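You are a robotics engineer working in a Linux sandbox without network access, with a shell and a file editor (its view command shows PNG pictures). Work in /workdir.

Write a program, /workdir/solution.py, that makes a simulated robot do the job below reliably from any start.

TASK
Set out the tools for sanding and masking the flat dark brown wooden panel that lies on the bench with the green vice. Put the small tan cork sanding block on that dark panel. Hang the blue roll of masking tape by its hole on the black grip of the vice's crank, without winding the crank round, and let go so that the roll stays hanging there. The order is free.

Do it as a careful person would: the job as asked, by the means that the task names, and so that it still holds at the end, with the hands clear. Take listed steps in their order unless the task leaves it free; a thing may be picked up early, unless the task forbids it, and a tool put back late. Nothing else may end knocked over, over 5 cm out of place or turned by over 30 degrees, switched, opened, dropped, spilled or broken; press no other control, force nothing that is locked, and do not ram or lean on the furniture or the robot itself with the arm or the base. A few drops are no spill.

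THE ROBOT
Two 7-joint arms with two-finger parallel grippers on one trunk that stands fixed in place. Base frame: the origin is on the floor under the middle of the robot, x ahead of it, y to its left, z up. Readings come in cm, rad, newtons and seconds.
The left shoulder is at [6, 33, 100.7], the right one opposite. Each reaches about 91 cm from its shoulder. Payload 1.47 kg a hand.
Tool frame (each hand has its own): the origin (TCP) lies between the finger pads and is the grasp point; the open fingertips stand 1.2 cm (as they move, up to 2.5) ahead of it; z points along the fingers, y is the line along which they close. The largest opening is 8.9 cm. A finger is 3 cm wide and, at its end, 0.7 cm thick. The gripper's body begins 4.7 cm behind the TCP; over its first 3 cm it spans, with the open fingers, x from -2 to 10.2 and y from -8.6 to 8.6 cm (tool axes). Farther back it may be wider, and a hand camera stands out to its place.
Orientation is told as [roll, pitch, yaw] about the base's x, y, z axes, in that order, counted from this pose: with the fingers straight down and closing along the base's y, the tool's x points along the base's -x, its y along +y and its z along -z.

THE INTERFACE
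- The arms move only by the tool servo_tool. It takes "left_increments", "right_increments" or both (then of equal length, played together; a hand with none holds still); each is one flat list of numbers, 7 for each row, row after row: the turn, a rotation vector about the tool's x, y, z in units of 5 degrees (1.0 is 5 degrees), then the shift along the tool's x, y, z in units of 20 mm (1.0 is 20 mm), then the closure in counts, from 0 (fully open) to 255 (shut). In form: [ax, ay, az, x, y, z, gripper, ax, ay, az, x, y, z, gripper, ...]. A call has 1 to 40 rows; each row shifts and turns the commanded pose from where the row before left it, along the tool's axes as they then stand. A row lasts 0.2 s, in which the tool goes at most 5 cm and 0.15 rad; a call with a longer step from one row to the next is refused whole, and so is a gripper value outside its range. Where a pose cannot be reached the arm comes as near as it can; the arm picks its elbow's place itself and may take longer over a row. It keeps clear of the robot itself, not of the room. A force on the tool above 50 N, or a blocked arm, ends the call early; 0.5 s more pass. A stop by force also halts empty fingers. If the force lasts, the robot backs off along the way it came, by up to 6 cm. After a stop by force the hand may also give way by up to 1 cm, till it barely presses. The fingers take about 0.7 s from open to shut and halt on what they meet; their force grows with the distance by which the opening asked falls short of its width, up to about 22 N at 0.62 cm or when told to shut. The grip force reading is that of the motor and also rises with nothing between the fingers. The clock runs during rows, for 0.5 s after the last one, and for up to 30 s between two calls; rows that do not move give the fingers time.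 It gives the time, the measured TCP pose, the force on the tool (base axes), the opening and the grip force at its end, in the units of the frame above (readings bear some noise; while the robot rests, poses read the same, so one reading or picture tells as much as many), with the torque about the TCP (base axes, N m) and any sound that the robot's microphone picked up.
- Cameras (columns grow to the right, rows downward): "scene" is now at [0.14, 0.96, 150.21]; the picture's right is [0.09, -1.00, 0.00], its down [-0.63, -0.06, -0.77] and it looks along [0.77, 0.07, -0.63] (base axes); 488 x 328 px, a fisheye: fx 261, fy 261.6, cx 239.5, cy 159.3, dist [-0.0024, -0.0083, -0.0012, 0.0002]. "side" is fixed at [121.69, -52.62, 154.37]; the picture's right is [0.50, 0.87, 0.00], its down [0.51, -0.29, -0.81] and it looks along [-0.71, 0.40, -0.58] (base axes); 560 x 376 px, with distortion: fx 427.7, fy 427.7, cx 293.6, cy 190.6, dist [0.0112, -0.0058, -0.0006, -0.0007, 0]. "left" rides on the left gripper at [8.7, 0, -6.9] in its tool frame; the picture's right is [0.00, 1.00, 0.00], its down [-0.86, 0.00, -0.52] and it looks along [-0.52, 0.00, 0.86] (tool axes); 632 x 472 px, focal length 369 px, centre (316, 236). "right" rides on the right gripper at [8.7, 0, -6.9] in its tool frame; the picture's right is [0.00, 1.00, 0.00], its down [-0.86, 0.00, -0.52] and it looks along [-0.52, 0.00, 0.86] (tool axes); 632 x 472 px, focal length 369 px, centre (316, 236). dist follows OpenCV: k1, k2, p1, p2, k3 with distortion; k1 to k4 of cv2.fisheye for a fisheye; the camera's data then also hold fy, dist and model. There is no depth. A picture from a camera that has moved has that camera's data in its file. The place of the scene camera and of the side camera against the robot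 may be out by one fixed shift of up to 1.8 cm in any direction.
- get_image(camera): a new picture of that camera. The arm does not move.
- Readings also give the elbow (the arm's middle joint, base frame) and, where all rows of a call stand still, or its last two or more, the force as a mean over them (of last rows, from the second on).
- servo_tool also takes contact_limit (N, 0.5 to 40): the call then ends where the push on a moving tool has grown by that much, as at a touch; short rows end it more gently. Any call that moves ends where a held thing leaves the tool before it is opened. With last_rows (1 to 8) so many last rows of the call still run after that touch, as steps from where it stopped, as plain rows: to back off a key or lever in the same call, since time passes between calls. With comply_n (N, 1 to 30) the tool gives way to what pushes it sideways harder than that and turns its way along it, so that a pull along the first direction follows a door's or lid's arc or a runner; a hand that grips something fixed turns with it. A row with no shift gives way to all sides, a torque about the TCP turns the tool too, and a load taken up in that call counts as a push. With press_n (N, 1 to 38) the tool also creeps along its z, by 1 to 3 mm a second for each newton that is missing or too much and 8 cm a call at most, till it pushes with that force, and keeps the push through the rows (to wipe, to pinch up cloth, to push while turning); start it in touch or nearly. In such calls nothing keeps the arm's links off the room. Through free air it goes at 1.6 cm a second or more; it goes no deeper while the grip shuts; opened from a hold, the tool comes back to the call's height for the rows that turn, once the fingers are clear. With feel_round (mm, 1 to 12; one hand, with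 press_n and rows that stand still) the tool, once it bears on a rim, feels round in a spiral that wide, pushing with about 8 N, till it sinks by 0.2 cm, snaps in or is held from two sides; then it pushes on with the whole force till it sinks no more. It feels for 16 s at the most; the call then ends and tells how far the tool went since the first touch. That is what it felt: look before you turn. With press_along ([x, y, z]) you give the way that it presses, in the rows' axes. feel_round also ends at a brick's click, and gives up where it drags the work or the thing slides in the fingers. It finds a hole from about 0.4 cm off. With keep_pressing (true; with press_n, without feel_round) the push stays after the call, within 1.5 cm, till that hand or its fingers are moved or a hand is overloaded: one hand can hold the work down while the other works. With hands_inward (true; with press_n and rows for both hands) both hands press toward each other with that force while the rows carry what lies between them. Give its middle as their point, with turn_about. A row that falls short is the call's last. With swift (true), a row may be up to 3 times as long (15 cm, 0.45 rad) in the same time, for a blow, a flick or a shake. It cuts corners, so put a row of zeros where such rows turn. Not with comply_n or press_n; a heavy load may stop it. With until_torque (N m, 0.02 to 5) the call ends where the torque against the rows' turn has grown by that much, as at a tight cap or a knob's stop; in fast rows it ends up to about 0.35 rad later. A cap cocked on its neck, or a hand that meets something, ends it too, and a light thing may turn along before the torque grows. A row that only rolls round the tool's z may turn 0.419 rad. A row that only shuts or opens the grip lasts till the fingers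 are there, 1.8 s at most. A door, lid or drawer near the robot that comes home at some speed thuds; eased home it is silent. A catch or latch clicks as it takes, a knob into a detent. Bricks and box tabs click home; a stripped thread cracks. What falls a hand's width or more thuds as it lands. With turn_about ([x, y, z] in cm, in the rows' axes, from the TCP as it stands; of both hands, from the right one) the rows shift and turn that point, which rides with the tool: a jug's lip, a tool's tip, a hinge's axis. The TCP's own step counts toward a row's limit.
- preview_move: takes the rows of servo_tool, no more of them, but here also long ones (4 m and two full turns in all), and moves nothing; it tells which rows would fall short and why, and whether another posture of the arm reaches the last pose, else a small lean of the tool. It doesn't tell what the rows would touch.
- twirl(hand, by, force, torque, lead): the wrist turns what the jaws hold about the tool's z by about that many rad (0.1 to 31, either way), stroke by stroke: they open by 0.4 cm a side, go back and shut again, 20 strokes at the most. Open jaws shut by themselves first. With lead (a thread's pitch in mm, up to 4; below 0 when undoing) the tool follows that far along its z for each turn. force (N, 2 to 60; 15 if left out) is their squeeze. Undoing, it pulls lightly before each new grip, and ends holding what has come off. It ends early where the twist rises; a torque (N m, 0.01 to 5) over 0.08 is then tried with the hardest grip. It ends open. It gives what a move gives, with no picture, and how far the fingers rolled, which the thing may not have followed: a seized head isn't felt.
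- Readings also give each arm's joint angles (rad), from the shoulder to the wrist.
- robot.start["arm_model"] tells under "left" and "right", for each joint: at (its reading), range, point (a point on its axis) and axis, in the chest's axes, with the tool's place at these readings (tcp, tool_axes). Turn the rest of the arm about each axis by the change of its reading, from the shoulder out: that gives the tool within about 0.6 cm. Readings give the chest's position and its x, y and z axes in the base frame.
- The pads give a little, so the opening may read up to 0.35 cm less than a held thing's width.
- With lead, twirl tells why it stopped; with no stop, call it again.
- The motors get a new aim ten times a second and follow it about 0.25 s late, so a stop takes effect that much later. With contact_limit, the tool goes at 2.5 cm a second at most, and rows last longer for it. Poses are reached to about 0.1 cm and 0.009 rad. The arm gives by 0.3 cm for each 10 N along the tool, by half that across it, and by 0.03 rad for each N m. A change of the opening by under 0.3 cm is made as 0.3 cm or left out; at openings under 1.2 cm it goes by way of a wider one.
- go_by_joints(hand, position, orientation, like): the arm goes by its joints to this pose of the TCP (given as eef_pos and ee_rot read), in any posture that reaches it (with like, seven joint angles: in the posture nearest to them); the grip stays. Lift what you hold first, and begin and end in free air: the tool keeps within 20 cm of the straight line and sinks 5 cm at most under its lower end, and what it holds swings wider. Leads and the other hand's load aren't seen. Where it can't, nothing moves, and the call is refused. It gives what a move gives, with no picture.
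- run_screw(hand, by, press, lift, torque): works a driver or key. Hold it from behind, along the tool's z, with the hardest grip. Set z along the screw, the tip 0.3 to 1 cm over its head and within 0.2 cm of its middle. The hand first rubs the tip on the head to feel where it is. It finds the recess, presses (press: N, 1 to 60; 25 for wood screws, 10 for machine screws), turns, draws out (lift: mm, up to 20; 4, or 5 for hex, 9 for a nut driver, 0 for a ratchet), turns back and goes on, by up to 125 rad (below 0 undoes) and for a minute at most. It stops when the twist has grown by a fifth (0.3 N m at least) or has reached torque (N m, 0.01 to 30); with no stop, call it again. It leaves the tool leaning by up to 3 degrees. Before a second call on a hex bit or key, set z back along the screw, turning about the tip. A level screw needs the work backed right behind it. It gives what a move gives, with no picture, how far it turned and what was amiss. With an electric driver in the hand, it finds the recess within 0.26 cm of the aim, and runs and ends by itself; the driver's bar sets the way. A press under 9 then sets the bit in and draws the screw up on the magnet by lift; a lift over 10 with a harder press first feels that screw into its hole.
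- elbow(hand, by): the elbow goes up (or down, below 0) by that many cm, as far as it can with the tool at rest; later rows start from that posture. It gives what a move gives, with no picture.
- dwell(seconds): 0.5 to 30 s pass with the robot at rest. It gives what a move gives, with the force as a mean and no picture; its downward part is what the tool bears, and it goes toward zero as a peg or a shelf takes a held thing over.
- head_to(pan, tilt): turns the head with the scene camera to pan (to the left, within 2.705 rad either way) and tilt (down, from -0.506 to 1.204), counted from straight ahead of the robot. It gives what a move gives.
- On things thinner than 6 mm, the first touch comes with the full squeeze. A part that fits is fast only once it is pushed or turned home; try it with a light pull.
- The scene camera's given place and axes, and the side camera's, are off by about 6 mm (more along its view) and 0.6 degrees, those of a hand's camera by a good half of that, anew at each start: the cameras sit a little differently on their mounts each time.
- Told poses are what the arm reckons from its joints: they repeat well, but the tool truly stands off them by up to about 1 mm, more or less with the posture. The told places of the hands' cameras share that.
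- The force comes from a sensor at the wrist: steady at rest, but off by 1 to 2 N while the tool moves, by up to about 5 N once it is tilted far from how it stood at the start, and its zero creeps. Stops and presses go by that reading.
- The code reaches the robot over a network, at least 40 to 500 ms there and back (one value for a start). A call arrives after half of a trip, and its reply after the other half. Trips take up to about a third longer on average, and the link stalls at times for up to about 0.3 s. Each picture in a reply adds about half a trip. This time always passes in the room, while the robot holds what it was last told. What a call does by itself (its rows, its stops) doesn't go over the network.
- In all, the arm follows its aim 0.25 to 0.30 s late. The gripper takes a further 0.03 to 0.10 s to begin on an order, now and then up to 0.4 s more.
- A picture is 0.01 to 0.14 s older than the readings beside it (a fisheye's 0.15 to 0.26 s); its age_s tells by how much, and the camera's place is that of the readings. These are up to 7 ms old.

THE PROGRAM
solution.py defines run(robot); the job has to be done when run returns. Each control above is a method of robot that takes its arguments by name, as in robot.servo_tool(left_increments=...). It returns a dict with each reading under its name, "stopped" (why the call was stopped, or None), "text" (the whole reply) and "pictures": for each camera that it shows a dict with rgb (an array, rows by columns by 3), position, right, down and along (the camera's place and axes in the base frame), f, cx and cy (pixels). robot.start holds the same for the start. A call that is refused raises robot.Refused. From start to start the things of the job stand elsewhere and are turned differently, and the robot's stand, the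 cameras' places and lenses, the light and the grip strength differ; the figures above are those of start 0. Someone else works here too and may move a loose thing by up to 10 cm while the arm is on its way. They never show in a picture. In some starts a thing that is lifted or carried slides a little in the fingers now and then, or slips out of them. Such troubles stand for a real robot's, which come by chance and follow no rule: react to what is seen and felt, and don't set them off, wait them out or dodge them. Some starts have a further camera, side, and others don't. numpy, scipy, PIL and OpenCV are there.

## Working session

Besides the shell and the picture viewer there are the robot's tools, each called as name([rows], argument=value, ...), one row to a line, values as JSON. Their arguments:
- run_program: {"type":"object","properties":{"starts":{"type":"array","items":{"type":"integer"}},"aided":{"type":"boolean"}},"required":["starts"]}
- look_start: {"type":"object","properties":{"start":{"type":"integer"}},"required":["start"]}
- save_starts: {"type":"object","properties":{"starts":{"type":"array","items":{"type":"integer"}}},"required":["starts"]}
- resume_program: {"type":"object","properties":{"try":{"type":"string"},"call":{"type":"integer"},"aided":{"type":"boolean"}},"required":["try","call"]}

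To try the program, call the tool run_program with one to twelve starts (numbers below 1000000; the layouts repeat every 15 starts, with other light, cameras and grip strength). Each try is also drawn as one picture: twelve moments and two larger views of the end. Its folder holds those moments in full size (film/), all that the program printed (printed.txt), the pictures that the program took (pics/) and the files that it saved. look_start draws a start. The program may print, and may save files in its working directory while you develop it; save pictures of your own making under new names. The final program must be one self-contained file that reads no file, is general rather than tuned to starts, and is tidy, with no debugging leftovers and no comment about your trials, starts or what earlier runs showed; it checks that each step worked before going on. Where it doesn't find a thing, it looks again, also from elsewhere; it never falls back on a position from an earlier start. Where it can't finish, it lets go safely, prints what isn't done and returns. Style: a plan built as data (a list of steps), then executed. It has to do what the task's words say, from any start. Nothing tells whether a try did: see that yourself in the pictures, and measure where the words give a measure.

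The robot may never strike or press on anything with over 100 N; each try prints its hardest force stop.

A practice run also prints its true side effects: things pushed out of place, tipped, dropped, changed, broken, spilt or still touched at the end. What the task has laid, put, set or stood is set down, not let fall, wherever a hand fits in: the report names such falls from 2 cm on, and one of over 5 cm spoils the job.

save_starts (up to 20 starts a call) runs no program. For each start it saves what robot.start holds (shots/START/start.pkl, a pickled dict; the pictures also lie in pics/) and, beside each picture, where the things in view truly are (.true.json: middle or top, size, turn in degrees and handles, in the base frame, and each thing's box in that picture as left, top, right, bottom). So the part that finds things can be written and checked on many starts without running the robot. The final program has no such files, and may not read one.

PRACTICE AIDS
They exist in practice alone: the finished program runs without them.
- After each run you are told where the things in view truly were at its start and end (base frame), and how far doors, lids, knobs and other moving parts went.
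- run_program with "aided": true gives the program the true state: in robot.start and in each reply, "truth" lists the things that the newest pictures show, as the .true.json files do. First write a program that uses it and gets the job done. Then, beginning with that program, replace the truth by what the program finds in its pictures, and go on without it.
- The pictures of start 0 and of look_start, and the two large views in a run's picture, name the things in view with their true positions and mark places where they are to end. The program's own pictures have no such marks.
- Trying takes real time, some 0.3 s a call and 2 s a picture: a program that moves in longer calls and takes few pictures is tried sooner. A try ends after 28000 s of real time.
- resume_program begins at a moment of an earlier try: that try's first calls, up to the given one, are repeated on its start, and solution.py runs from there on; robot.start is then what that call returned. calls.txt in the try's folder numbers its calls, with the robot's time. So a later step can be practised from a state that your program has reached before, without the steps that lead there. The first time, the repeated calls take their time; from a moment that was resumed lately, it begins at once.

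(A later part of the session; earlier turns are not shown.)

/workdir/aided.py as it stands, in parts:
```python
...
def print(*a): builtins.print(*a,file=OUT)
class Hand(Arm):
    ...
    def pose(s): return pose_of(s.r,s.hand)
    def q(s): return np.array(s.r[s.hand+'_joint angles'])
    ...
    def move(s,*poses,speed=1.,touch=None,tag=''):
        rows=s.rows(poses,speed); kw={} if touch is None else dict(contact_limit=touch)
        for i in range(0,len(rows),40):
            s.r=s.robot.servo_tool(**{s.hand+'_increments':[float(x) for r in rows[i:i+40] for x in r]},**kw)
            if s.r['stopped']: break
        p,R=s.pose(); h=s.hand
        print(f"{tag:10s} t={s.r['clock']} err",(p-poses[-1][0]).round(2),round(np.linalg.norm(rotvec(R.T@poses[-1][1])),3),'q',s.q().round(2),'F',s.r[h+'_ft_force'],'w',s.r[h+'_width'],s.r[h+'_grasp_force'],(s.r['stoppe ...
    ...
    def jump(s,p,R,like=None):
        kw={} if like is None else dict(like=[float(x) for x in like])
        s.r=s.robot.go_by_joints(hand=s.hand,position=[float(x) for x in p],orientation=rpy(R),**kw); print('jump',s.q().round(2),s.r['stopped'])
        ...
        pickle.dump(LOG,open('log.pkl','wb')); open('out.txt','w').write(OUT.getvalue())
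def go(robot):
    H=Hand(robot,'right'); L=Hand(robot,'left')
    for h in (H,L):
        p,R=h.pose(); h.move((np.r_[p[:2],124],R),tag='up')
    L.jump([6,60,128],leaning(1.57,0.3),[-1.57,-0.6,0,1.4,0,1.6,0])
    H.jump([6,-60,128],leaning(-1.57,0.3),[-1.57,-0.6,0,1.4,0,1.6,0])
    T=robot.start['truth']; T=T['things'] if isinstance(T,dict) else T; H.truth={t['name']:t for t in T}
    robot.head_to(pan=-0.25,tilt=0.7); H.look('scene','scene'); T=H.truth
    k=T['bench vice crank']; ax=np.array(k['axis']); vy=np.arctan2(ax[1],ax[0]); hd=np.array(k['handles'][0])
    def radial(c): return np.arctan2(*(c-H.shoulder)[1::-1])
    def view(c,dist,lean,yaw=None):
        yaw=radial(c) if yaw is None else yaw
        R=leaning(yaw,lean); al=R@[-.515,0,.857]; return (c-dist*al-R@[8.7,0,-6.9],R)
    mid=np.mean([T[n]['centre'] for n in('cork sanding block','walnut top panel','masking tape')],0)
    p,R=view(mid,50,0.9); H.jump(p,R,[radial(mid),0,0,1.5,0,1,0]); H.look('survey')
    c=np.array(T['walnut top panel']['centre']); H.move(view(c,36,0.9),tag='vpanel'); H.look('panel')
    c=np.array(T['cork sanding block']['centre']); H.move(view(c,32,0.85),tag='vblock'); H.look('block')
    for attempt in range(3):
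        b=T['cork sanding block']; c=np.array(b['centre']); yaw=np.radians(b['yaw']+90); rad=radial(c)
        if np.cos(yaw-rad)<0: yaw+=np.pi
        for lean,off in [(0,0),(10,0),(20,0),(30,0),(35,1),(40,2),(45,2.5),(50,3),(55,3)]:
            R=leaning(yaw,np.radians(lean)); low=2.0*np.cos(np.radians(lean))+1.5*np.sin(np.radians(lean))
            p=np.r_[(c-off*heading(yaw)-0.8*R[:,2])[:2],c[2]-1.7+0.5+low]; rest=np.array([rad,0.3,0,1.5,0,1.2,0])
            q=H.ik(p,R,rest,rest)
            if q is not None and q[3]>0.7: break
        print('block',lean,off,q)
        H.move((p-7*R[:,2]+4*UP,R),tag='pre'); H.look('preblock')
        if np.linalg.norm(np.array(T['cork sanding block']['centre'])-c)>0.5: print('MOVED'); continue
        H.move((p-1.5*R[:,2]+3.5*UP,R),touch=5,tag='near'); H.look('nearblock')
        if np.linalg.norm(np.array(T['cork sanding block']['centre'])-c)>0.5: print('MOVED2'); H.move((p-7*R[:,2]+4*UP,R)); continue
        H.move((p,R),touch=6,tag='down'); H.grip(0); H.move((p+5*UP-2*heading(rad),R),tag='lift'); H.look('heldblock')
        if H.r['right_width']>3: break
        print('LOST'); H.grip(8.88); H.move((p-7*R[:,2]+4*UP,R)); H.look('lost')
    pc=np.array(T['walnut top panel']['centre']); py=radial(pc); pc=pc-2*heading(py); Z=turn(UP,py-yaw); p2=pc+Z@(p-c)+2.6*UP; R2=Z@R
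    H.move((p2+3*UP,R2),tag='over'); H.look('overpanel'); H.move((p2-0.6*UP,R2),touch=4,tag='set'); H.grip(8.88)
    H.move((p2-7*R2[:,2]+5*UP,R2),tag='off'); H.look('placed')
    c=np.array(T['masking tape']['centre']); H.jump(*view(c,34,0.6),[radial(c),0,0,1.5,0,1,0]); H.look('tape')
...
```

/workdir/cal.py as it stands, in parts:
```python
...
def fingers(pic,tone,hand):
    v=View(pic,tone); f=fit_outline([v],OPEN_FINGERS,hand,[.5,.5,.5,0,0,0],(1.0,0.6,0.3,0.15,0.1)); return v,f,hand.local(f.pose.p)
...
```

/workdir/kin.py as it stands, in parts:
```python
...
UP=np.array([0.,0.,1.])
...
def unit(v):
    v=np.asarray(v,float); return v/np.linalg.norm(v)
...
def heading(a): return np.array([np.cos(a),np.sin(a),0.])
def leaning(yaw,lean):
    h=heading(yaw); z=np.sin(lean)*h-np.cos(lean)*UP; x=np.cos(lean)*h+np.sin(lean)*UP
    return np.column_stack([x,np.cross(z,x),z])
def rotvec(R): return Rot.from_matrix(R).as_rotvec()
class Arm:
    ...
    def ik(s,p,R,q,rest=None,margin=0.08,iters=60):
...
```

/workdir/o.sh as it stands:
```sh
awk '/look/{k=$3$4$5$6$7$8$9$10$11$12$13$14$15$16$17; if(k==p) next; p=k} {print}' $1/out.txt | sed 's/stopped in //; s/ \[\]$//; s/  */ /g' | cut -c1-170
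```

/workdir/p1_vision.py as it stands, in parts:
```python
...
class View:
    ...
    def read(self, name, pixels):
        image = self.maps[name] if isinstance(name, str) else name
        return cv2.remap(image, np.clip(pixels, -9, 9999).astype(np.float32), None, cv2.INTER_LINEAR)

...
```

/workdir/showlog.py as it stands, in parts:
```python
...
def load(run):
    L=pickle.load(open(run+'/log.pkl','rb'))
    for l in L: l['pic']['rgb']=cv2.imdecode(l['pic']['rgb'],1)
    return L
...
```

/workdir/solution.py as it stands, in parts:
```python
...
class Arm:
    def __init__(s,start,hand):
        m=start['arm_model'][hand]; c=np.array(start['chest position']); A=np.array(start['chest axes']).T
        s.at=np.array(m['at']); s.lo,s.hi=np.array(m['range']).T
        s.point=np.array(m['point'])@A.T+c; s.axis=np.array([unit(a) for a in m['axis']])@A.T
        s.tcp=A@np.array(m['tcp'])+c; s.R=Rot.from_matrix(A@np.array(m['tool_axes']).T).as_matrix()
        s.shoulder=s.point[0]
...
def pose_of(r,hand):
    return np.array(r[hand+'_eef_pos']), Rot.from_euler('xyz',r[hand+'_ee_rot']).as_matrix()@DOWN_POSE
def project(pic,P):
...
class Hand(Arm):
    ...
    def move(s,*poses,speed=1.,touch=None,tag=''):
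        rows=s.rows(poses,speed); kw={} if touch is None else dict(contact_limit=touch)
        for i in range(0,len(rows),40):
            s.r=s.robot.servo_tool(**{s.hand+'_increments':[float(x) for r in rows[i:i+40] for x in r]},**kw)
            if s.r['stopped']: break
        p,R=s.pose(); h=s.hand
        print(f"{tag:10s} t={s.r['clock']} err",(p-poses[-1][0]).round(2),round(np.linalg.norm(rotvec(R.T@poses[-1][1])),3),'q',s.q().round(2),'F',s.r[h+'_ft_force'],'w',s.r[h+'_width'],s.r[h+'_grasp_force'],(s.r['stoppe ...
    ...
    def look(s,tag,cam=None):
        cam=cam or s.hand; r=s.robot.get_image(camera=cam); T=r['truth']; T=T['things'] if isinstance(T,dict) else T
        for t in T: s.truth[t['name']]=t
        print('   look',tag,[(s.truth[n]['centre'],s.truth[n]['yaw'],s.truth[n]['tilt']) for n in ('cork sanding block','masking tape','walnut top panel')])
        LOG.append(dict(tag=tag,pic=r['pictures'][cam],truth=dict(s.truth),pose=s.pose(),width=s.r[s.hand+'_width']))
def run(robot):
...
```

View /workdir/v/a.png

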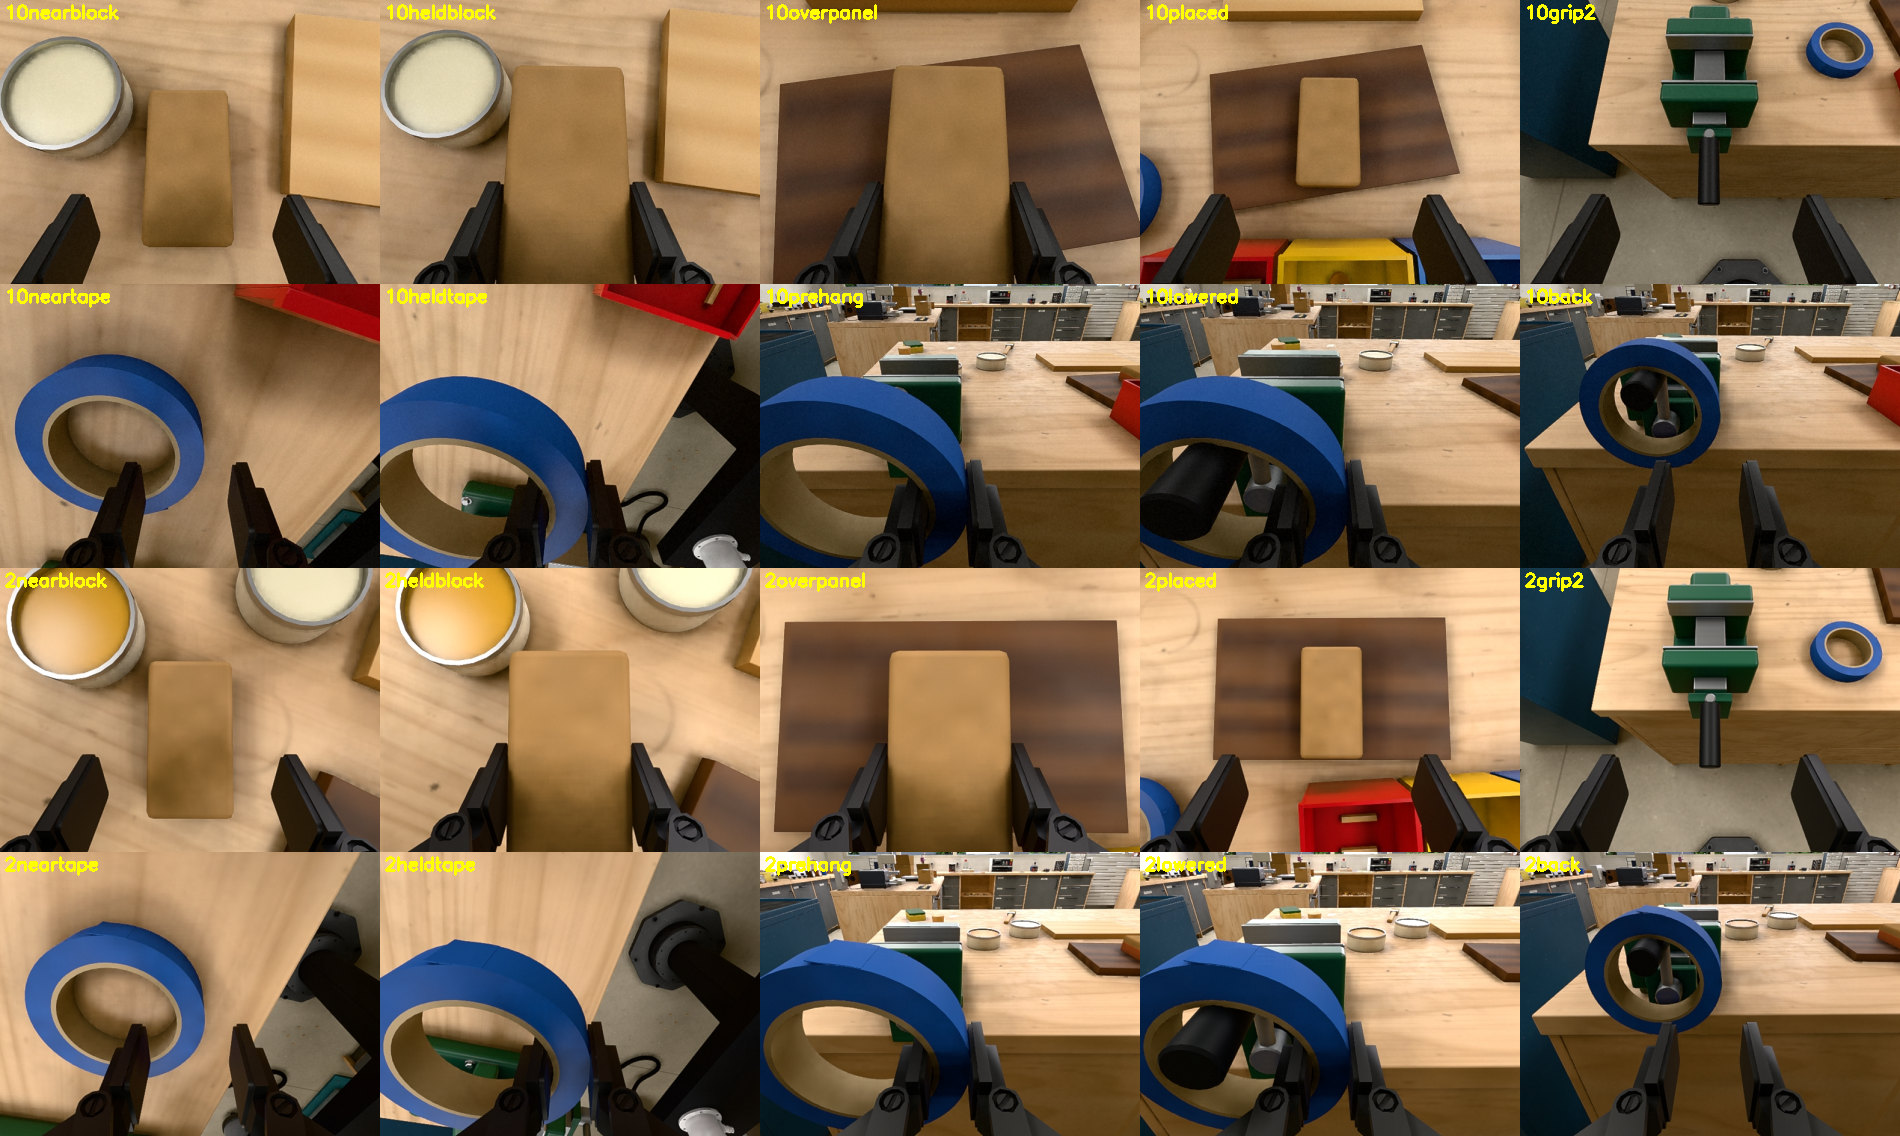

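```bash
cd /workdir && python - <<'E'
from kin import *
import pickle
np.set_printoptions(precision=2,suppress=True,linewidth=200)
d=pickle.load(open('shots/5/start.pkl','rb'))
A=Arm(d,'right'); print(A.lo,A.hi,A.point[:2]); print(Arm(d,'left').point[:2])
def stretch(p,R):
    back=p-24.7*R[:,2]; i=A.shoulder-back; i-=(i@R[:,2])*R[:,2]; return np.linalg.norm(back+7.6*unit(i)-A.shoulder)
rng=np.random.default_rng(0); out=[]
for k in range(1500):
    rad=rng.uniform(-1,.6); p=A.shoulder+rng.uniform(65,92)*heading(rad); p[2]=rng.uniform(90,120); off=rng.uniform(-1.2,1.2); lean=rng.uniform(0,1.1); R=leaning(rad+off,lean)
    s=stretch(p,R)
    if not 60<s<65: continue
    rest=np.array([rad,0.3,0,1.5,0,1.2,0]); q=A.ik(p,R,rest,rest)
    out.append((s,off,lean,-1 if q is None else q[3]))
out=np.array(out)
for lo in np.arange(60,65,.5):
    m=out[(out[:,0]>lo)&(out[:,0]<lo+.5)]; print(lo,len(m),(m[:,3]<0).sum(),np.sort(m[m[:,3]>0,3])[[0,2,-1]] if (m[:,3]>0).sum()>2 else '')
E
grep -h -E "^(mid|prehang|thread|back|up  )" runs/006_start5/out.txt runs/006_start12/out.txt runs/005_start1/out.txt runs/006_start0/out.txt| sed 's/  */ /g' | cut -c1-130; cat runs/006_start10/calls.txt | head -5
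```

```text
[-3.05 -2.02 -3.05 -0.05 -3.05 -1.66 -3.05] [3.05 2.06 3.05 3.16 3.05 3.11 3.05] [[  5.98 -32.99 100.7 ]
 [  5.98 -32.99 100.7 ]]
[[  6.    33.01 100.7 ]
 [  6.    33.01 100.7 ]]
60.0 17 0 [1.13 1.14 1.18]
60.5 22 0 [1.07 1.08 1.14]
61.0 17 0 [1.04 1.05 1.1 ]
61.5 21 0 [0.98 1.01 1.05]
62.0 27 0 [0.94 0.95 0.99]
62.5 26 0 [0.88 0.89 0.95]
63.0 25 0 [0.81 0.82 0.88]
63.5 38 0 [0.72 0.73 0.81]
64.0 18 0 [0.62 0.63 0.72]
64.5 19 4 [0.47 0.5  0.62]
up t=2.0 err [-0.02 -0.03 -0.06] 0.003 q [ 0.99 -0.3 -0.33 1.52 -0.1 1.9 -2.5 ] F [-0.1, -0.2, -0.6] w 8.88 0.1 []
up t=4.1 err [-0.02 0. 0.05] 0.0 q [ 1.21 -0.29 -0.48 1.48 -0.14 1.91 -2.45] F [0.0, 0.0, -0.1] w 8.88 0.0 []
mid t=111.7 err [ 0.03 0.05 -0.03] 0.011 q [ 0.4 -0.3 0.58 2.13 -0.65 0.89 1.33] F [-0.1, -0.6, -1.2] w 1.88 27.9 []
prehang t=115.2 err [ 0.55 -1.34 5.74] 0.079 q [-0.47 -0.76 1.66 2.14 -1.06 0.79 2.14] F [-0.3, -1.0, -1.2] w 1.92 27.9 []
thread t=116.9 err [-6.7 -1.24 5.72] 0.08 q [-0.48 -0.76 1.66 2.13 -1.06 0.79 2.14] F [0.1, -0.7, -1.1] w 1.92 28.4 []
back t=135.9 err [ 0.07 0.02 -0.11] 0.0 q [-0.81 -0.6 2.23 2.08 -1.31 1.17 2.43] F [-0.1, -0.6, -0.3] w 3.52 0.0 []
up t=137.9 err [ 0.03 -0.02 -12.05] 0.454 q [-0.77 -0.45 2.18 2.08 -1.3 1.15 2.31] F [0.2, -0.2, -0.1] w 3.52 0.2 []
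up t=2.2 err [-0.01 -0.04 -0.02] 0.0 q [ 0.72 -0.06 -0.06 1.3 -0. 1.9 -2.48] F [0.2, 0.2, 0.1] w 8.87 0.0 []
up t=4.0 err [-0.04 0.01 -0.03] 0.0 q [ 1.19 -0.44 -0.45 1.6 -0.2 1.94 -2.44] F [-0.3, 0.2, -0.4] w 8.87 0.1 []
mid t=76.2 err [-0.02 0. 0. ] 0.005 q [ 0.13 -0.39 0.8 2.15 -0.49 0.83 1.22] F [-0.2, 0.0, -0.9] w 1.99 23.0 []
prehang t=78.8 err [ 0.9 -1.93 6.02] 0.123 q [-0.44 -0.81 1.59 2.16 -0.96 0.72 2.05] F [-0.4, 0.3, -0.6] w 1.99 22.5 []
thread t=80.5 err [-5.13 -1.51 4.78] 0.098 q [-0.53 -0.75 1.68 2.13 -1.09 0.76 2.16] F [-0.4, 0.1, -0.5] w 1.99 22.8 []
back t=87.9 err [ 1.43 -0.06 -0.04] 0.001 q [-0.39 -0.67 1.76 2.15 -1.08 0.98 2.19] F [-0.1, 0.1, -0.6] w 3.65 0.3 []
up t=88.8 err [ 1.44 -0.05 -15.03] 0.489 q [-0.39 -0.67 1.76 2.15 -1.08 0.98 2.19] F [-0.4, 0.1, -0.5] w 3.65 0.7 []
up t=1.7 err [-0.05 0.05 -0.01] 0.001 q [ 1.19 -0.49 -0.45 1.62 -0.22 1.96 -2.44] F [0.0, 0.1, -0.1] w 8.88 0.0 []
up t=3.3 err [-0.03 0. -0.01] 0.0 q [ 1.15 -0.26 -0.44 1.47 -0.12 1.9 -2.46] F [-0.2, -0.1, -0.2] w 8.88 0.0 []
mid t=89.0 err [ 0.01 -0.12 -0.07] 0.001 q [ 0.73 -0.42 0.22 2.27 -0.72 0.89 1.3 ] F [-1.0, 0.3, -0.8] w 2.0 22.3 []
prehang t=93.0 err [0.05 0.04 0.08] 0.003 q [ 0.74 0.33 0.79 2.26 -1.77 1.71 2.47] F [-1.5, 0.4, -0.4] w 2.0 21.7 []
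thread t=97.1 err [ 0.02 -0.02 0.01] 0.003 q [ 0.65 0.35 0.7 2.21 -1.9 1.59 2.45] F [-1.7, 0.5, -0.4] w 2.0 21.8 []
back t=106.4 err [-0.03 -0.03 -0.01] 0.001 q [ 0.81 0.39 0.78 2.25 -1.75 1.78 2.52] F [-1.3, 0.4, 0.5] w 3.64 0.0 []
up t=108.8 err [-0.07 0. -5.85] 0.227 q [ 0.61 -0.06 0.82 2.18 -1.31 1.24 2.08] F [-1.3, 0.6, 0.7] w 3.64 0.1 []
1 1.3 s servo_tool
2 3.0 s servo_tool
3 6.8 s go_by_joints
4 10.9 s go_by_joints
5 12.4 s head_togrep: runs/005_start1/out.txt: No such file or directory
```

```bash
cd /workdir && python - <<'E'
s=open('kin.py').read()+open('aided.py').read()
s=s[:s.index('def go(robot):')]+'''
def go(robot):
    H=Hand(robot,'right'); L=Hand(robot,'left')
    for h in (H,L):
        p,R=h.pose(); h.move((np.r_[p[:2],124],R),tag='up')
    L.jump([6,60,128],leaning(1.57,0.3),[-1.57,-0.6,0,1.4,0,1.6,0])
    T=robot.start['truth']; T=T['things'] if isinstance(T,dict) else T; T={t['name']:t for t in T}
    k=T['bench vice crank']; ax=np.array(k['axis']); vy=np.arctan2(ax[1],ax[0]); hd=np.array(k['handles'][0])
    def radial(c): return np.arctan2(*(c-H.shoulder)[1::-1])
    def prev(*poses):
        p,R=H.pose(); rows=[]
        for p1,R1 in poses:
            rows+=[*np.degrees(rotvec(R.T@R1))/5,*(R.T@(p1-p)/2),0]; p,R=p1,R1
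        r=robot.preview_move(right_increments=[float(x) for x in rows]); return r['text'][:400].replace('\\n',' | ')
    inh=np.array([0,-4.55,1.5]); Rh=leaning(vy,np.pi/2); tip=hd-3.3*ax; pre=tip-3.5*ax-0.7*UP-Rh@inh
    stage=hd+12*ax+18*Rh[:,1]+8*UP
    for up,right,lean,like in [(10,0,1.57,[.7,.5,.9,2.2,-1.8,1.8,2.4]),(6,6,1.3,[.7,.5,.9,2.2,-1.8,1.8,2.4]),(0,12,1.57,[.5,.8,1.2,2.1,-2.1,2.1,2.3]),(4,0,1.57,[.4,1.1,1.4,2.1,-2.4,2.2,2.2])]:
        like=np.array(like); like[0]+=vy*0.6
        try:
            H.jump(stage,leaning(vy,0),[radial(stage),0.3,0,1.5,0,1.2,0])
            H.jump(pre+up*UP+right*Rh[:,1],leaning(vy,lean),like)
        except robot.Refused as e: print('REFUSED',e); continue
        print('elbow',H.r['right_elbow'],H.r['clock'])
        low=pre+7.3*ax-2*UP
        print(up,right,lean,prev((pre,Rh),(pre+7.3*ax,Rh),(low,Rh),(low-9*ax,Rh),(low-9*ax+12*Rh[:,1],Rh),(low-9*ax+12*Rh[:,1]+10*UP,leaning(vy,1.1))))
        print('   back14',prev((pre,Rh),(pre+7.3*ax,Rh),(low,Rh),(low-9*ax,Rh),(low-12*ax,Rh),(low-15*ax,Rh)))
        print('   up',prev((pre,Rh),(pre+7.3*ax,Rh),(low,Rh),(low-9*ax,Rh),(low-9*ax+5*UP,Rh),(low-9*ax+10*UP,Rh),(low-9*ax+15*UP,Rh)))
'''
open('solution.py','w').write(s)
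E
```

```text
(no output)
```

run_program(starts=[5,8,4], aided=true)

```text
start 5: the program ran to its end; ended at 36 s after 20 calls; force stops 0; side effects: none; picture: runs/007_start5/film.png
truly, at the start (base frame, cm): cork sanding block middle [82.1, 2.7, 89.7], turned 79.0 degrees; walnut top panel middle [78.7, -16.8, 88.9], turned 96.0 degrees; masking tape middle [59.2, -3.6, 89.2], turned 62.0 degrees; bench vice crank middle [44.9, 20.0, 97.3], turned to 0.0 degrees (shut 0.0, open 2400.0); bench vice jaw middle [52.8, 20.0, 95.4], slid to 0.0 (shut 0.0, open 6.0); wooden dowel middle [53.5, -17.5, 88.7], turned -90.0 degrees; parts bin middle [57.5, -18.2, 91.6], turned -90.0 degrees; wooden dowel middle [57.0, -18.6, 88.7], turned -90.0 degrees; brass spike middle [53.5, -28.6, 89.5], turned -90.0 degrees; parts bin middle [57.5, -28.7, 91.6], turned -90.0 degrees; brass spike middle [57.0, -28.7, 89.5], turned -90.0 degrees; wooden dowel middle [60.5, -18.8, 88.7], turned -90.0 degrees; brass spike middle [60.5, -28.5, 89.5], turned -90.0 degrees; rubber foot middle [53.5, -39.2, 88.8], turned -90.0 degrees; parts bin middle [57.5, -39.2, 91.6], turned -90.0 degrees; rubber foot middle [57.0, -39.8, 88.8], turned -90.0 degrees
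truly, at the end (base frame, cm): cork sanding block middle [82.1, 2.7, 89.7], turned 79.0 degrees; walnut top panel middle [78.7, -16.8, 88.9], turned 96.0 degrees; masking tape middle [59.2, -3.6, 89.2], turned 62.0 degrees; bench vice crank middle [44.9, 20.0, 97.3], turned to 0.0 degrees (shut 0.0, open 2400.0); bench vice jaw middle [52.8, 20.0, 95.4], slid to 0.0 (shut 0.0, open 6.0); wooden dowel middle [53.5, -17.5, 88.7], turned -90.0 degrees; parts bin middle [57.5, -18.2, 91.6], turned -90.0 degrees; wooden dowel middle [57.0, -18.6, 88.7], turned -90.0 degrees
truly, parts that move: bench vice crank turns from 0 (shut) to 2400 (open) degrees: 0 at the start, 0 to 0 on the way, 0 at the end; bench vice jaw slides from 0 (shut) to 60 (open) mm: 0 at the start, 0 to 0 on the way, 0 at the end

start 8: the program ran to its end; ended at 27 s after 20 calls; force stops 1, the hardest at 50 N; side effects: vice handle is still touched; picture: runs/007_start8/film.png
truly, at the start (base frame, cm): cork sanding block middle [81.1, -23.8, 89.7], turned 94.0 degrees; walnut top panel middle [80.1, -47.0, 88.9], turned 93.0 degrees; masking tape middle [58.6, -14.6, 89.2], turned -41.0 degrees; bench vice crank middle [44.9, 10.0, 97.3], turned to 0.0 degrees (shut 0.0, open 2400.0); bench vice jaw middle [52.8, 10.0, 95.4], slid to 0.0 (shut 0.0, open 6.0); wooden dowel middle [53.5, -29.4, 88.7], turned -90.0 degrees; parts bin middle [57.5, -30.1, 91.6], turned -90.0 degrees; wooden dowel middle [57.0, -30.5, 88.7], turned -90.0 degrees; brass spike middle [53.5, -40.5, 89.5], turned -90.0 degrees; wooden dowel middle [60.5, -30.7, 88.7], turned -90.0 degrees; parts bin middle [57.5, -40.6, 91.6], turned -90.0 degrees; brass spike middle [57.0, -40.6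, 89.5], turned -90.0 degrees
truly, at the end (base frame, cm): cork sanding block middle [81.1, -23.8, 89.7], turned 94.0 degrees; walnut top panel middle [80.1, -47.0, 88.9], turned 93.0 degrees; masking tape middle [58.6, -14.6, 89.2], turned -41.0 degrees; wooden dowel middle [53.5, -29.4, 88.7], turned -90.0 degrees; parts bin middle [57.5, -30.1, 91.6], turned -90.0 degrees; wooden dowel middle [57.0, -30.5, 88.7], turned -90.0 degrees; wooden dowel middle [60.5, -30.7, 88.7], turned -90.0 degrees; bench vice jaw middle [52.8, 10.0, 95.4], slid to 0.0 (shut 0.0, open 6.0); brass spike middle [53.5, -40.5, 89.5], turned -90.0 degrees; bench vice crank middle [44.9, 10.0, 97.3], turned to 0.0 degrees (shut 0.0, open 2400.0); parts bin middle [57.5, -40.6, 91.6], turned -90.0 degrees; brass spike middle [57.0, -40.6, 89.5], turned -90.0 degrees; brass spike middle [60.5, -40.4, 89.5], turned -90.0 degrees; rubber foot middle [53.5, -51.1, 88.8], turned -90.0 degrees; parts bin middle [57.5, -51.1, 91.6], turned -90.0 degrees; rubber foot middle [57.0, -51.7, 88.8], turned -90.0 degrees
truly, parts that move: bench vice crank turns from 0 (shut) to 2400 (open) degrees: 0 at the start, 0 to 0 on the way, 0 at the end; bench vice jaw slides from 0 (shut) to 60 (open) mm: 0 at the start, 0 to 0 on the way, 0 at the end

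start 4: the program ran to its end; ended at 29 s after 20 calls; force stops 0; side effects: none; picture: runs/007_start4/film.png
truly, at the start (base frame, cm): cork sanding block middle [65.8, -61.2, 89.7], turned 4.0 degrees; walnut top panel middle [32.5, -84.7, 88.9], turned -124.0 degrees; masking tape middle [52.2, -44.3, 89.2], turned -55.0 degrees; bench vice crank middle [49.4, -21.1, 97.3], turned to 0.0 degrees (shut 0.0, open 2400.0); parts bin middle [30.0, -58.4, 91.6], turned -135.0 degrees; wooden dowel middle [27.7, -55.1, 88.7], turned -135.0 degrees; wooden dowel middle [29.4, -58.3, 88.7], turned -135.0 degrees; wooden dowel middle [31.7, -60.9, 88.7], turned -135.0 degrees; bench vice jaw middle [55.0, -26.7, 95.4], slid to 0.0 (shut 0.0, open 6.0); parts bin middle [22.6, -65.8, 91.6], turned -135.0 degrees; brass spike middle [19.8, -62.9, 89.5], turned -135.0 degrees; brass spike middle [22.2, -65.5, 89.5], turned -135.0 degrees; brass spike middle [24.8, -67.8, 89.5], turned -135.0 degrees; parts bin middle [15.1, -73.3, 91.6], turned -135.0 degrees; rubber foot middle [12.3, -70.4, 88.8], turned -135.0 degrees; rubber foot middle [14.4, -73.3, 88.8], turned -135.0 degrees
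truly, at the end (base frame, cm): cork sanding block middle [65.8, -61.2, 89.7], turned 4.0 degrees; walnut top panel middle [32.5, -84.7, 88.9], turned -124.0 degrees; masking tape middle [52.2, -44.3, 89.2], turned -55.0 degrees; bench vice jaw middle [55.0, -26.7, 95.4], slid to 0.0 (shut 0.0, open 6.0); bench vice crank middle [49.4, -21.1, 97.3], turned to 0.0 degrees (shut 0.0, open 2400.0); parts bin middle [30.0, -58.4, 91.6], turned -135.0 degrees; wooden dowel middle [27.7, -55.1, 88.7], turned -135.0 degrees; wooden dowel middle [29.4, -58.3, 88.7], turned -135.0 degrees; parts bin middle [22.6, -65.8, 91.6], turned -135.0 degrees; brass spike middle [19.8, -62.9, 89.5], turned -135.0 degrees; brass spike middle [22.2, -65.5, 89.5], turned -135.0 degrees; wax tin middle [76.3, -53.8, 89.6], turned 45.0 degrees
truly, parts that move: bench vice crank turns from 0 (shut) to 2400 (open) degrees: 0 at the start, 0 to 0 on the way, 0 at the end; bench vice jaw slides from 0 (shut) to 60 (open) mm: 0 at the start, 0 to 0 on the way, 0 at the end
```

```bash
cd /workdir && for s in 5 8 4; do echo == $s; tail -n +4 runs/007_start$s/out.txt | sed 's/  */ /g' | cut -c1-330; done
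```

```text
== 5
jump [ 0.86 0.5 -0.38 1.07 0.18 1.6 0.53] None
REFUSED it found no way there; nothing moved
jump [ 0.86 0.5 -0.38 1.07 0.18 1.6 0.53] None
jump [ 1.13 -0.03 0.29 2.23 -1.43 1.29 2.16] None
elbow [6.49, -28.51, 130.09] 17.4
6 6 1.3 every row is in reach
 back14 every row is in reach
 up right hand would fall short: row 6, 7 (row 6: the arm would meet the other arm; short by 4.5 cm and 0.0 rad; no clear posture reaches the last pose from here; it does with the tool turned by [0.0, 0.0, 0.262] rad about the base axes)
jump [ 0.89 0.5 -0.42 1.07 0.2 1.6 0.52] None
jump [ 0.02 0.51 1.53 2.52 -1.9 1.96 2.46] None
elbow [20.5, -27.51, 126.09] 25.4
0 12 1.57 every row is in reach
 back14 every row is in reach
 up right hand would fall short: row 6, 7 (row 6: the arm would meet the other arm; short by 3.0 cm and 0.0 rad; no clear posture reaches the last pose from here; it does with the tool turned by [0.0, 0.0, 0.262] rad about the base axes)
jump [ 0.85 0.49 -0.35 1.08 0.16 1.59 0.54] None
jump [ 0.35 0.93 1.44 2.12 -2.27 2.23 2.11] None
elbow [26.69, -19.9, 117.6] 34.5
4 0 1.57 every row is in reach
 back14 every row is in reach
 up right hand would fall short: row 6, 7 (row 6: the arm would meet the other arm; short by 2.8 cm and 0.0 rad; no clear posture reaches the last pose from here; it does with the tool turned by [0.0, 0.0, 0.262] rad about the base axes)
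== 8
jump [ 0.8 0.26 -0.4 1.41 0.11 1.49 0.41] None
jump [ 0.85 -0.15 0.58 2.39 -1.6 1.41 2.28] None
elbow [3.91, -31.0, 130.31] 14.3
10 0 1.57 every row is in reach
 back14 every row is in reach
 up every row is in reach
jump [ 0.74 0.26 -0.32 1.41 0.08 1.49 0.43] None
jump [ 1.13 -0.37 0.2 2.57 -1.43 1.17 2.14] None
elbow [2.51, -37.89, 129.91] 20.1
6 6 1.3 every row is in reach
 back14 every row is in reach
 up every row is in reach
jump [ 0.73 0.26 -0.31 1.41 0.08 1.49 0.43] None
REFUSED it found no way there; nothing moved
jump [ 0.73 0.25 -0.31 1.41 0.08 1.49 0.43] None
jump [ 0.37 0.49 0.61 1.84 -1.31 2.06 1.46] stopped (right hand): the force on the tool passed its limit at 50 N (the readings are from after the stop); the commanded pose is now the measured one
elbow [21.2, -23.82, 124.61] 26.3
4 0 1.57 every row is in reach
 back14 every row is in reach
 up every row is in reach
== 4
jump [-0.24 -0.32 0.04 2.04 0.01 1.42 0.57] None
jump [ 0.83 -0.17 0.36 2.43 -1.26 1.84 2.3 ] None
elbow [4.51, -31.9, 130.39] 13.8
10 0 1.57 every row is in reach
 back14 every row is in reach
 up every row is in reach
jump [-0.23 -0.32 0.03 2.04 0.01 1.42 0.58] None
jump [ 1.05 -0.43 0.16 2.6 -1.06 1.7 2.25] None
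elbow [1.51, -39.19, 129.48] 19.8
6 6 1.3 every row is in reach
 back14 every row is in reach
 up every row is in reach
jump [-0.23 -0.32 0.03 2.05 0. 1.42 0.57] None
jump [ 0.77 -0.32 0.62 2.83 -0.99 1.74 2.57] None
elbow [0.3, -34.3, 129.91] 25.9
0 12 1.57 every row is in reach
 back14 every row is in reach
 up every row is in reach
jump [-0.23 -0.32 0.02 2.05 0.01 1.42 0.58] None
REFUSED it found no way there; nothing moved
```

View /workdir/runs/007_start8/film.png

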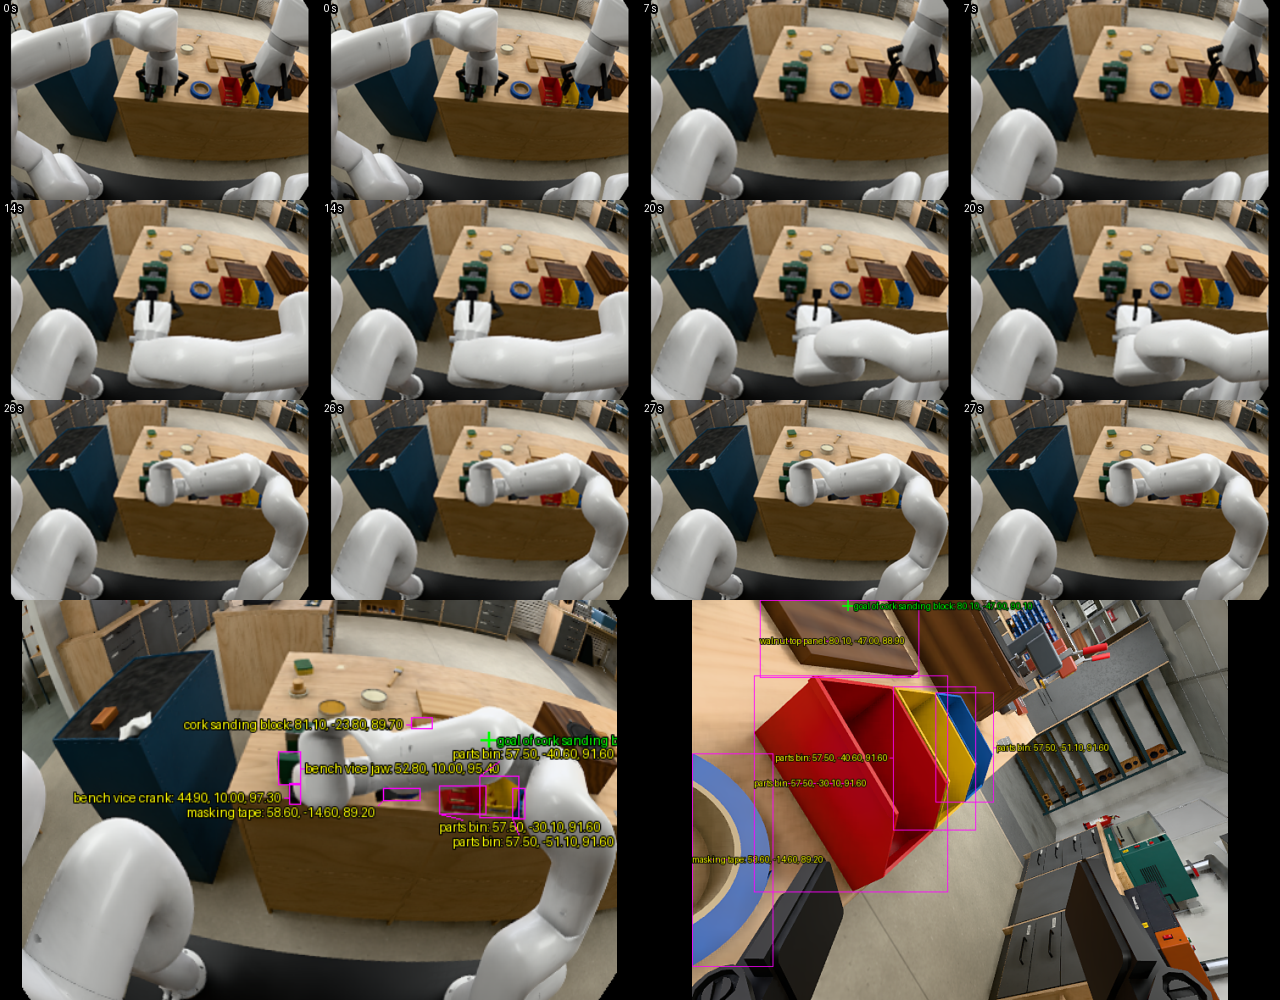

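```bash
cd /workdir && cat > p0_head.py <<'E'
"""Put the cork sanding block on the dark panel and hang the roll of masking tape on the grip of the vice's crank.

Lengths are in cm and angles in rad, in the robot's base frame.  The job is the list PLAN at the end of this file.
"""
from collections import namedtuple
from itertools import groupby, product

import cv2
import numpy as np
from scipy.spatial.transform import Rotation

# The workshop's things.  The vice is measured from the middle of its crank's grip.
BENCH_Z = 88.0
BLOCK_SIZE = np.array([11.0, 6.2, 3.4])
PANEL_SIZE = np.array([26.0, 16.0, 1.8])
ROLL_RADIUS, ROLL_CORE, ROLL_HOLE, ROLL_WIDTH = 5.4, 4.0, 3.75, 2.5
GRIP_RADIUS, GRIP_LENGTH, GRIP_HEIGHT = 1.1, 7.0, 12.0
VICE_MIDDLE, VICE_SIZE = np.array([16.0, 0.0, -5.5]), np.array([19.0, 13.0, 13.0])
BENCH_EDGE = 7.0

# The robot's arms and hands.
REACH, WRIST_BACK, WRIST_OFFSET = 64.0, 24.7, 7.6
OPEN = 8.88
CAMERA_PLACE = np.array([8.7, 0.0, -6.9])
CAMERA_ALONG = np.array([-0.515, 0.0, 0.857])
STRAIGHT_DOWN = np.diag([-1.0, 1.0, -1.0])
UP = np.array([0.0, 0.0, 1.0])


class Trouble(Exception):
    """A step did not work."""


# ---------------------------------------------------------------- geometry

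class Pose(namedtuple("Pose", "p R")):
    """A place p and axes R (as columns)."""

    def points(self, local):
        return np.asarray(local) @ self.R.T + self.p

    def local(self, points):
        return (np.asarray(points) - self.p) @ self.R

    def times(self, other):
        return Pose(self.points(other.p), self.R @ other.R)

    def inverse(self):
        return Pose(-self.p @ self.R, self.R.T)

    def raised(self, by):
        return Pose(self.p + by * UP, self.R)

    def towards(self, other, share):
        return Pose(self.p + share * (other.p - self.p), self.R @ turn(share * turn_of(self.R.T @ other.R)))

    def gap(self, other):
        """The distance and the angle to another pose."""
        return np.linalg.norm(other.p - self.p), np.linalg.norm(turn_of(self.R.T @ other.R))

    @property
    def yaw(self):
        """The way that x heads when y is level and z is up."""
        return yaw_of(self.R[:, 1]) - np.pi / 2


def turn(vector):
    return cv2.Rodrigues(np.asarray(vector, float))[0]


def turn_of(R):
    return Rotation.from_matrix(R).as_rotvec()


def heading(yaw):
    return np.array([np.cos(yaw), np.sin(yaw), 0.0])


def yaw_of(v):
    return np.arctan2(v[1], v[0])


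def wrap(angle, period=2 * np.pi):
    return (angle + period / 2) % period - period / 2


def at_height(p, z):
    return np.array([p[0], p[1], z])


def level(p, yaw):
    return Pose(np.asarray(p, float), turn(yaw * UP))


def leaning(yaw, lean):
    """Tool axes with the camera on the side of yaw and the fingers raised that way from straight down by lean."""
    return turn(yaw * UP) @ turn([0, -lean, 0]) @ np.diag([1.0, -1.0, -1.0])


def yaw_and_lean(R):
    return yaw_of(R[:, 1]) + np.pi / 2, np.arctan2(R[2, 0], -R[2, 2])


def ramp(value, zero, one):
    return np.clip((value - zero) / (one - zero), 0, 1)


def corners(size):
    return np.array(list(product(*[(-s / 2, s / 2) for s in size])))


def circle(radius, z, count=40):
    a = np.linspace(0, 2 * np.pi, count, endpoint=False)
    return np.column_stack([radius * np.cos(a), radius * np.sin(a), np.full(count, z)])


def cylinder(radius, length):
    return np.vstack([circle(radius, -length / 2), circle(radius, length / 2)])


def fingertip(opening):
    """How far the fingertips stand ahead of the TCP."""
    return np.interp(opening, [2.0, 4.0, 6.1, 7.5, OPEN], [2.5, 2.4, 2.05, 1.7, 1.2])


def finger_parts(opening):
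    """The fingers' tips, pads and knuckles as convex sets of points in the tool frame."""
    pad, tip = opening / 2, fingertip(opening)
    knuckle = np.interp(opening, [2.0, OPEN], [5.9, 8.5])
    profiles = [(1.5, [(pad, tip), (pad + 0.65, tip), (pad, tip - 1.0), (pad + 0.65, tip - 1.0)]),
                (1.5, [(pad, tip - 1.0), (pad + 1.1, tip - 1.0), (pad, tip - 4.3), (pad + 1.3, tip - 4.3)]),
                (1.4, [(pad, tip - 4.3), (pad + 1.5, tip - 4.6), (min(pad, 2.0), -4.7), (pad + 1.5, -4.7)]),
                (0.7, [(pad + 1.3, tip - 4.3), (knuckle, tip - 6.7), (knuckle, tip - 7.9), (5.0, -8.0)])]
    return [np.array([(x, side * y, z) for x in (-half, half) for y, z in profile])
            for side in (-1, 1) for half, profile in profiles]


def balls(points, radius=0.0):
    points = np.reshape(points, (-1, 3))
    return np.column_stack([points, np.full(len(points), radius)])


def hand_balls(*openings):
    """The fingers at these openings, the gripper's body, the camera and the wrist as balls in the tool frame."""
    return np.vstack([
        balls(np.unique(np.vstack([part for opening in openings for part in finger_parts(opening)]), axis=0)),
        balls(list(product((-3, 3), (-5, 0, 5), (-5, -9.5, -14))), 0.4),
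        balls(list(product([-5.6], (-3, 0, 3), (-8, -11.7))), 0.4),
        balls(list(product((7, 10.8), (-1.5, 1.5), (-6, -10))), 0.4),
        balls([(0, 0, -18), (0, 0, -22.5), (0, 0, -27)], 4.8)])
E
cat > p1_vision.py <<'E'


# ---------------------------------------------------------------- seeing

Shape = namedtuple("Shape", "colour hulls hole", defaults=[None])
SHAPES = {
    "block": Shape("block", [np.vstack([corners(BLOCK_SIZE - [0.8, 0.7, 0]), corners(BLOCK_SIZE - [0.2, 0.1, 0.8])])]),
    "panel": Shape("walnut", [corners(PANEL_SIZE)]),
    "roll": Shape("blue", [cylinder(ROLL_RADIUS, ROLL_WIDTH)], circle(ROLL_CORE, ROLL_WIDTH / 2)),
    "grip": Shape("black", [cylinder(GRIP_RADIUS, GRIP_LENGTH)[:, [2, 0, 1]]]),
}
VICE = Shape("green", [corners(VICE_SIZE) + VICE_MIDDLE, corners([GRIP_LENGTH + 3.5, 2.4, 2.4]) + [1.75, 0, 0]])
OPEN_FINGERS = Shape("dark", [corners([3, 0.65, 4]) + [0, side * (OPEN + 0.65) / 2, fingertip(OPEN) - 2]
                              for side in (-1, 1)])

Fit = namedtuple("Fit", "pose support seen")


class Grid:
    """Square cells on a level plane; rows run along x and columns along y."""

    def __init__(self, middle, half, cell):
        self.cell, self.origin = cell, np.asarray(middle[:2], float) - half
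        steps = np.arange(int(2 * half / cell) + 1) * cell
        self.xy = np.stack(np.meshgrid(steps, steps, indexing="ij"), -1) + self.origin
        self.size = self.xy.shape[:2]

    def points(self, z):
        return np.dstack([self.xy, np.full(self.size, z)])

    def index(self, points):
        return (np.asarray(points)[..., :2] - self.origin) / self.cell


def convex_mask(size, outlines, grow=0):
    mask = np.zeros(size, np.uint8)
    for outline in outlines:
        cv2.fillConvexPoly(mask, cv2.convexHull(np.clip(outline, -5e3, 5e3).round().astype(np.int32)), 1)
    return cv2.dilate(mask, np.ones((2 * grow + 1,) * 2, np.uint8)) > 0


class View:
    """A hand camera's picture, with maps (0 to 1) of where it is clear and where it shows each material."""

    def __init__(self, picture, bench_tone=None):
        self.camera = Pose(np.array(picture["position"], float),
                           np.column_stack([picture["right"], picture["down"], picture["along"]]))
        self.focal, self.centre = picture["f"], np.array([picture["cx"], picture["cy"]])
        self.size = picture["rgb"].shape[:2]
        self.maps = {"clear": np.ones(self.size, np.float32)}
        log = np.log(cv2.GaussianBlur(picture["rgb"].astype(np.float32), (0, 0), 1.0) + 4)
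        tone = np.dstack([log[..., 1], log[..., 0] - log[..., 1], log[..., 1] - log[..., 2]])
        self.bench_tone = self.measure_bench(tone) if bench_tone is None else bench_tone
        self.add_materials(tone)

    @staticmethod
    def measure_bench(tone):
        """The bench top's brightness and two colour ratios: the picture's commonest light warm tone."""
        tones = tone[::4, ::4].reshape(-1, 3)
        warm = tones[(tones[:, 1] > 0.05) & (tones[:, 1] < 0.45) & (tones[:, 2] > 0.08) & (tones[:, 2] < 0.6)]
        if len(warm) < 0.1 * len(tones):
            raise Trouble("the bench is not in view")
        return np.median(warm[warm[:, 0] > np.percentile(warm[:, 0], 95) - 0.25], axis=0).astype(np.float32)

    def add_materials(self, tone):
        """Red and yellow are counted from the colour that the bench has in a shadow of the same depth."""
        light, red, yellow = np.moveaxis(tone - self.bench_tone, -1, 0)
        blue = ramp(-red - yellow, 0.55, 0.85) * ramp(-yellow, 0.35, 0.55)
        green = ramp(-red, 0.3, 0.5) * ramp(yellow, -0.25, -0.12)
        neutral = ramp(np.abs(red + 0.15), 0.3, 0.2) * ramp(np.abs(yellow + 0.2), 0.5, 0.35)
        shade = np.clip(-light, 0, 1.3)
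        red, yellow = red - 0.12 * shade, yellow - 0.38 * shade ** 2
        block = ramp(yellow + np.clip(red - 0.1, 0, 1), 0.05, 0.15) * ramp(light, -0.08, -0.2) * ramp(red, -0.12, -0.06)
        bright = np.maximum.reduce([blue, ramp(red, 0.35, 0.55), ramp(yellow, 0.5, 0.7)])
        self.maps.update(
            blue=blue, green=green, block=block, bright=bright, dark=ramp(light, -0.6, -1.2),
            cork=block * ramp(yellow, 0.5, 0.35) * ramp(red, 0.25, 0.15) * ramp(light, -1.2, -0.95),
            walnut=(ramp(light, -0.4, -0.65) * ramp(yellow - red, 0.0, -0.15)
                    * ramp(red, -0.2, -0.1) * ramp(red, 0.5, 0.35)),
            black=ramp(light, -0.65, -0.95) * np.maximum(neutral, ramp(light, -2.2, -2.6) * (1 - green)),
            other=1 - ramp(np.abs(yellow), 0.1 + 0.1 * shade, 0.06 + 0.1 * shade) * ramp(np.abs(red), 0.09, 0.05))

    def project(self, points):
        local = self.camera.local(points)
        return self.centre + self.focal * local[..., :2] / np.maximum(local[..., 2:], 1e-3)

    def covered_by(self, hulls, pose, grow):
        """The pixels behind these convex sets of points."""
        return convex_mask(self.size, [self.project(pose.points(hull)) for hull in hulls], grow)

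    def read(self, name, pixels):
        image = self.maps[name] if isinstance(name, str) else np.float32(name)
        return cv2.remap(image, np.clip(pixels, -9, 9999).astype(np.float32), None, cv2.INTER_LINEAR)

    def sample(self, name, points):
        """A map's values where these points (rows by columns by 3) are seen; 0 outside the picture."""
        return self.read(name, self.project(points))

    def outline(self, shape, pose):
        """Points (in the shape's frame) on the border of its colour, and the outward direction in the picture."""
        loops = [(hull[cv2.convexHull(np.float32(self.project(pose.points(hull))), returnPoints=False)[:, 0]], 1)
                 for hull in shape.hulls]
        if shape.hole is not None:
            loops.append((shape.hole * [1, 1, np.sign(pose.local(self.camera.p)[2])], -1))
        points, normals = [], []
        for loop, outward in loops:
            loop = np.vstack([loop, loop[:1]])
            way = np.r_[0, np.cumsum(np.linalg.norm(np.diff(loop, axis=0), axis=1))]
            here, ahead = (np.column_stack([np.interp((np.arange(72) + lead) * way[-1] / 72, way, c) for c in loop.T])
                           for lead in (0.5, 0.6))
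            pixels = self.project(pose.points(here))
            normal = (self.project(pose.points(ahead)) - pixels)[:, ::-1] * [1, -1]
            normal /= np.linalg.norm(normal, axis=1, keepdims=True) + 1e-9
            points.append(here)
            normals.append(normal * outward * np.sign(np.sum(normal * (pixels - pixels.mean(0)))))
        return np.vstack(points), np.vstack(normals)

    def edges(self, shape, pose, span):
        """For each outline point: its normal, how far out the nearest border is, how sharp, and whether in sight."""
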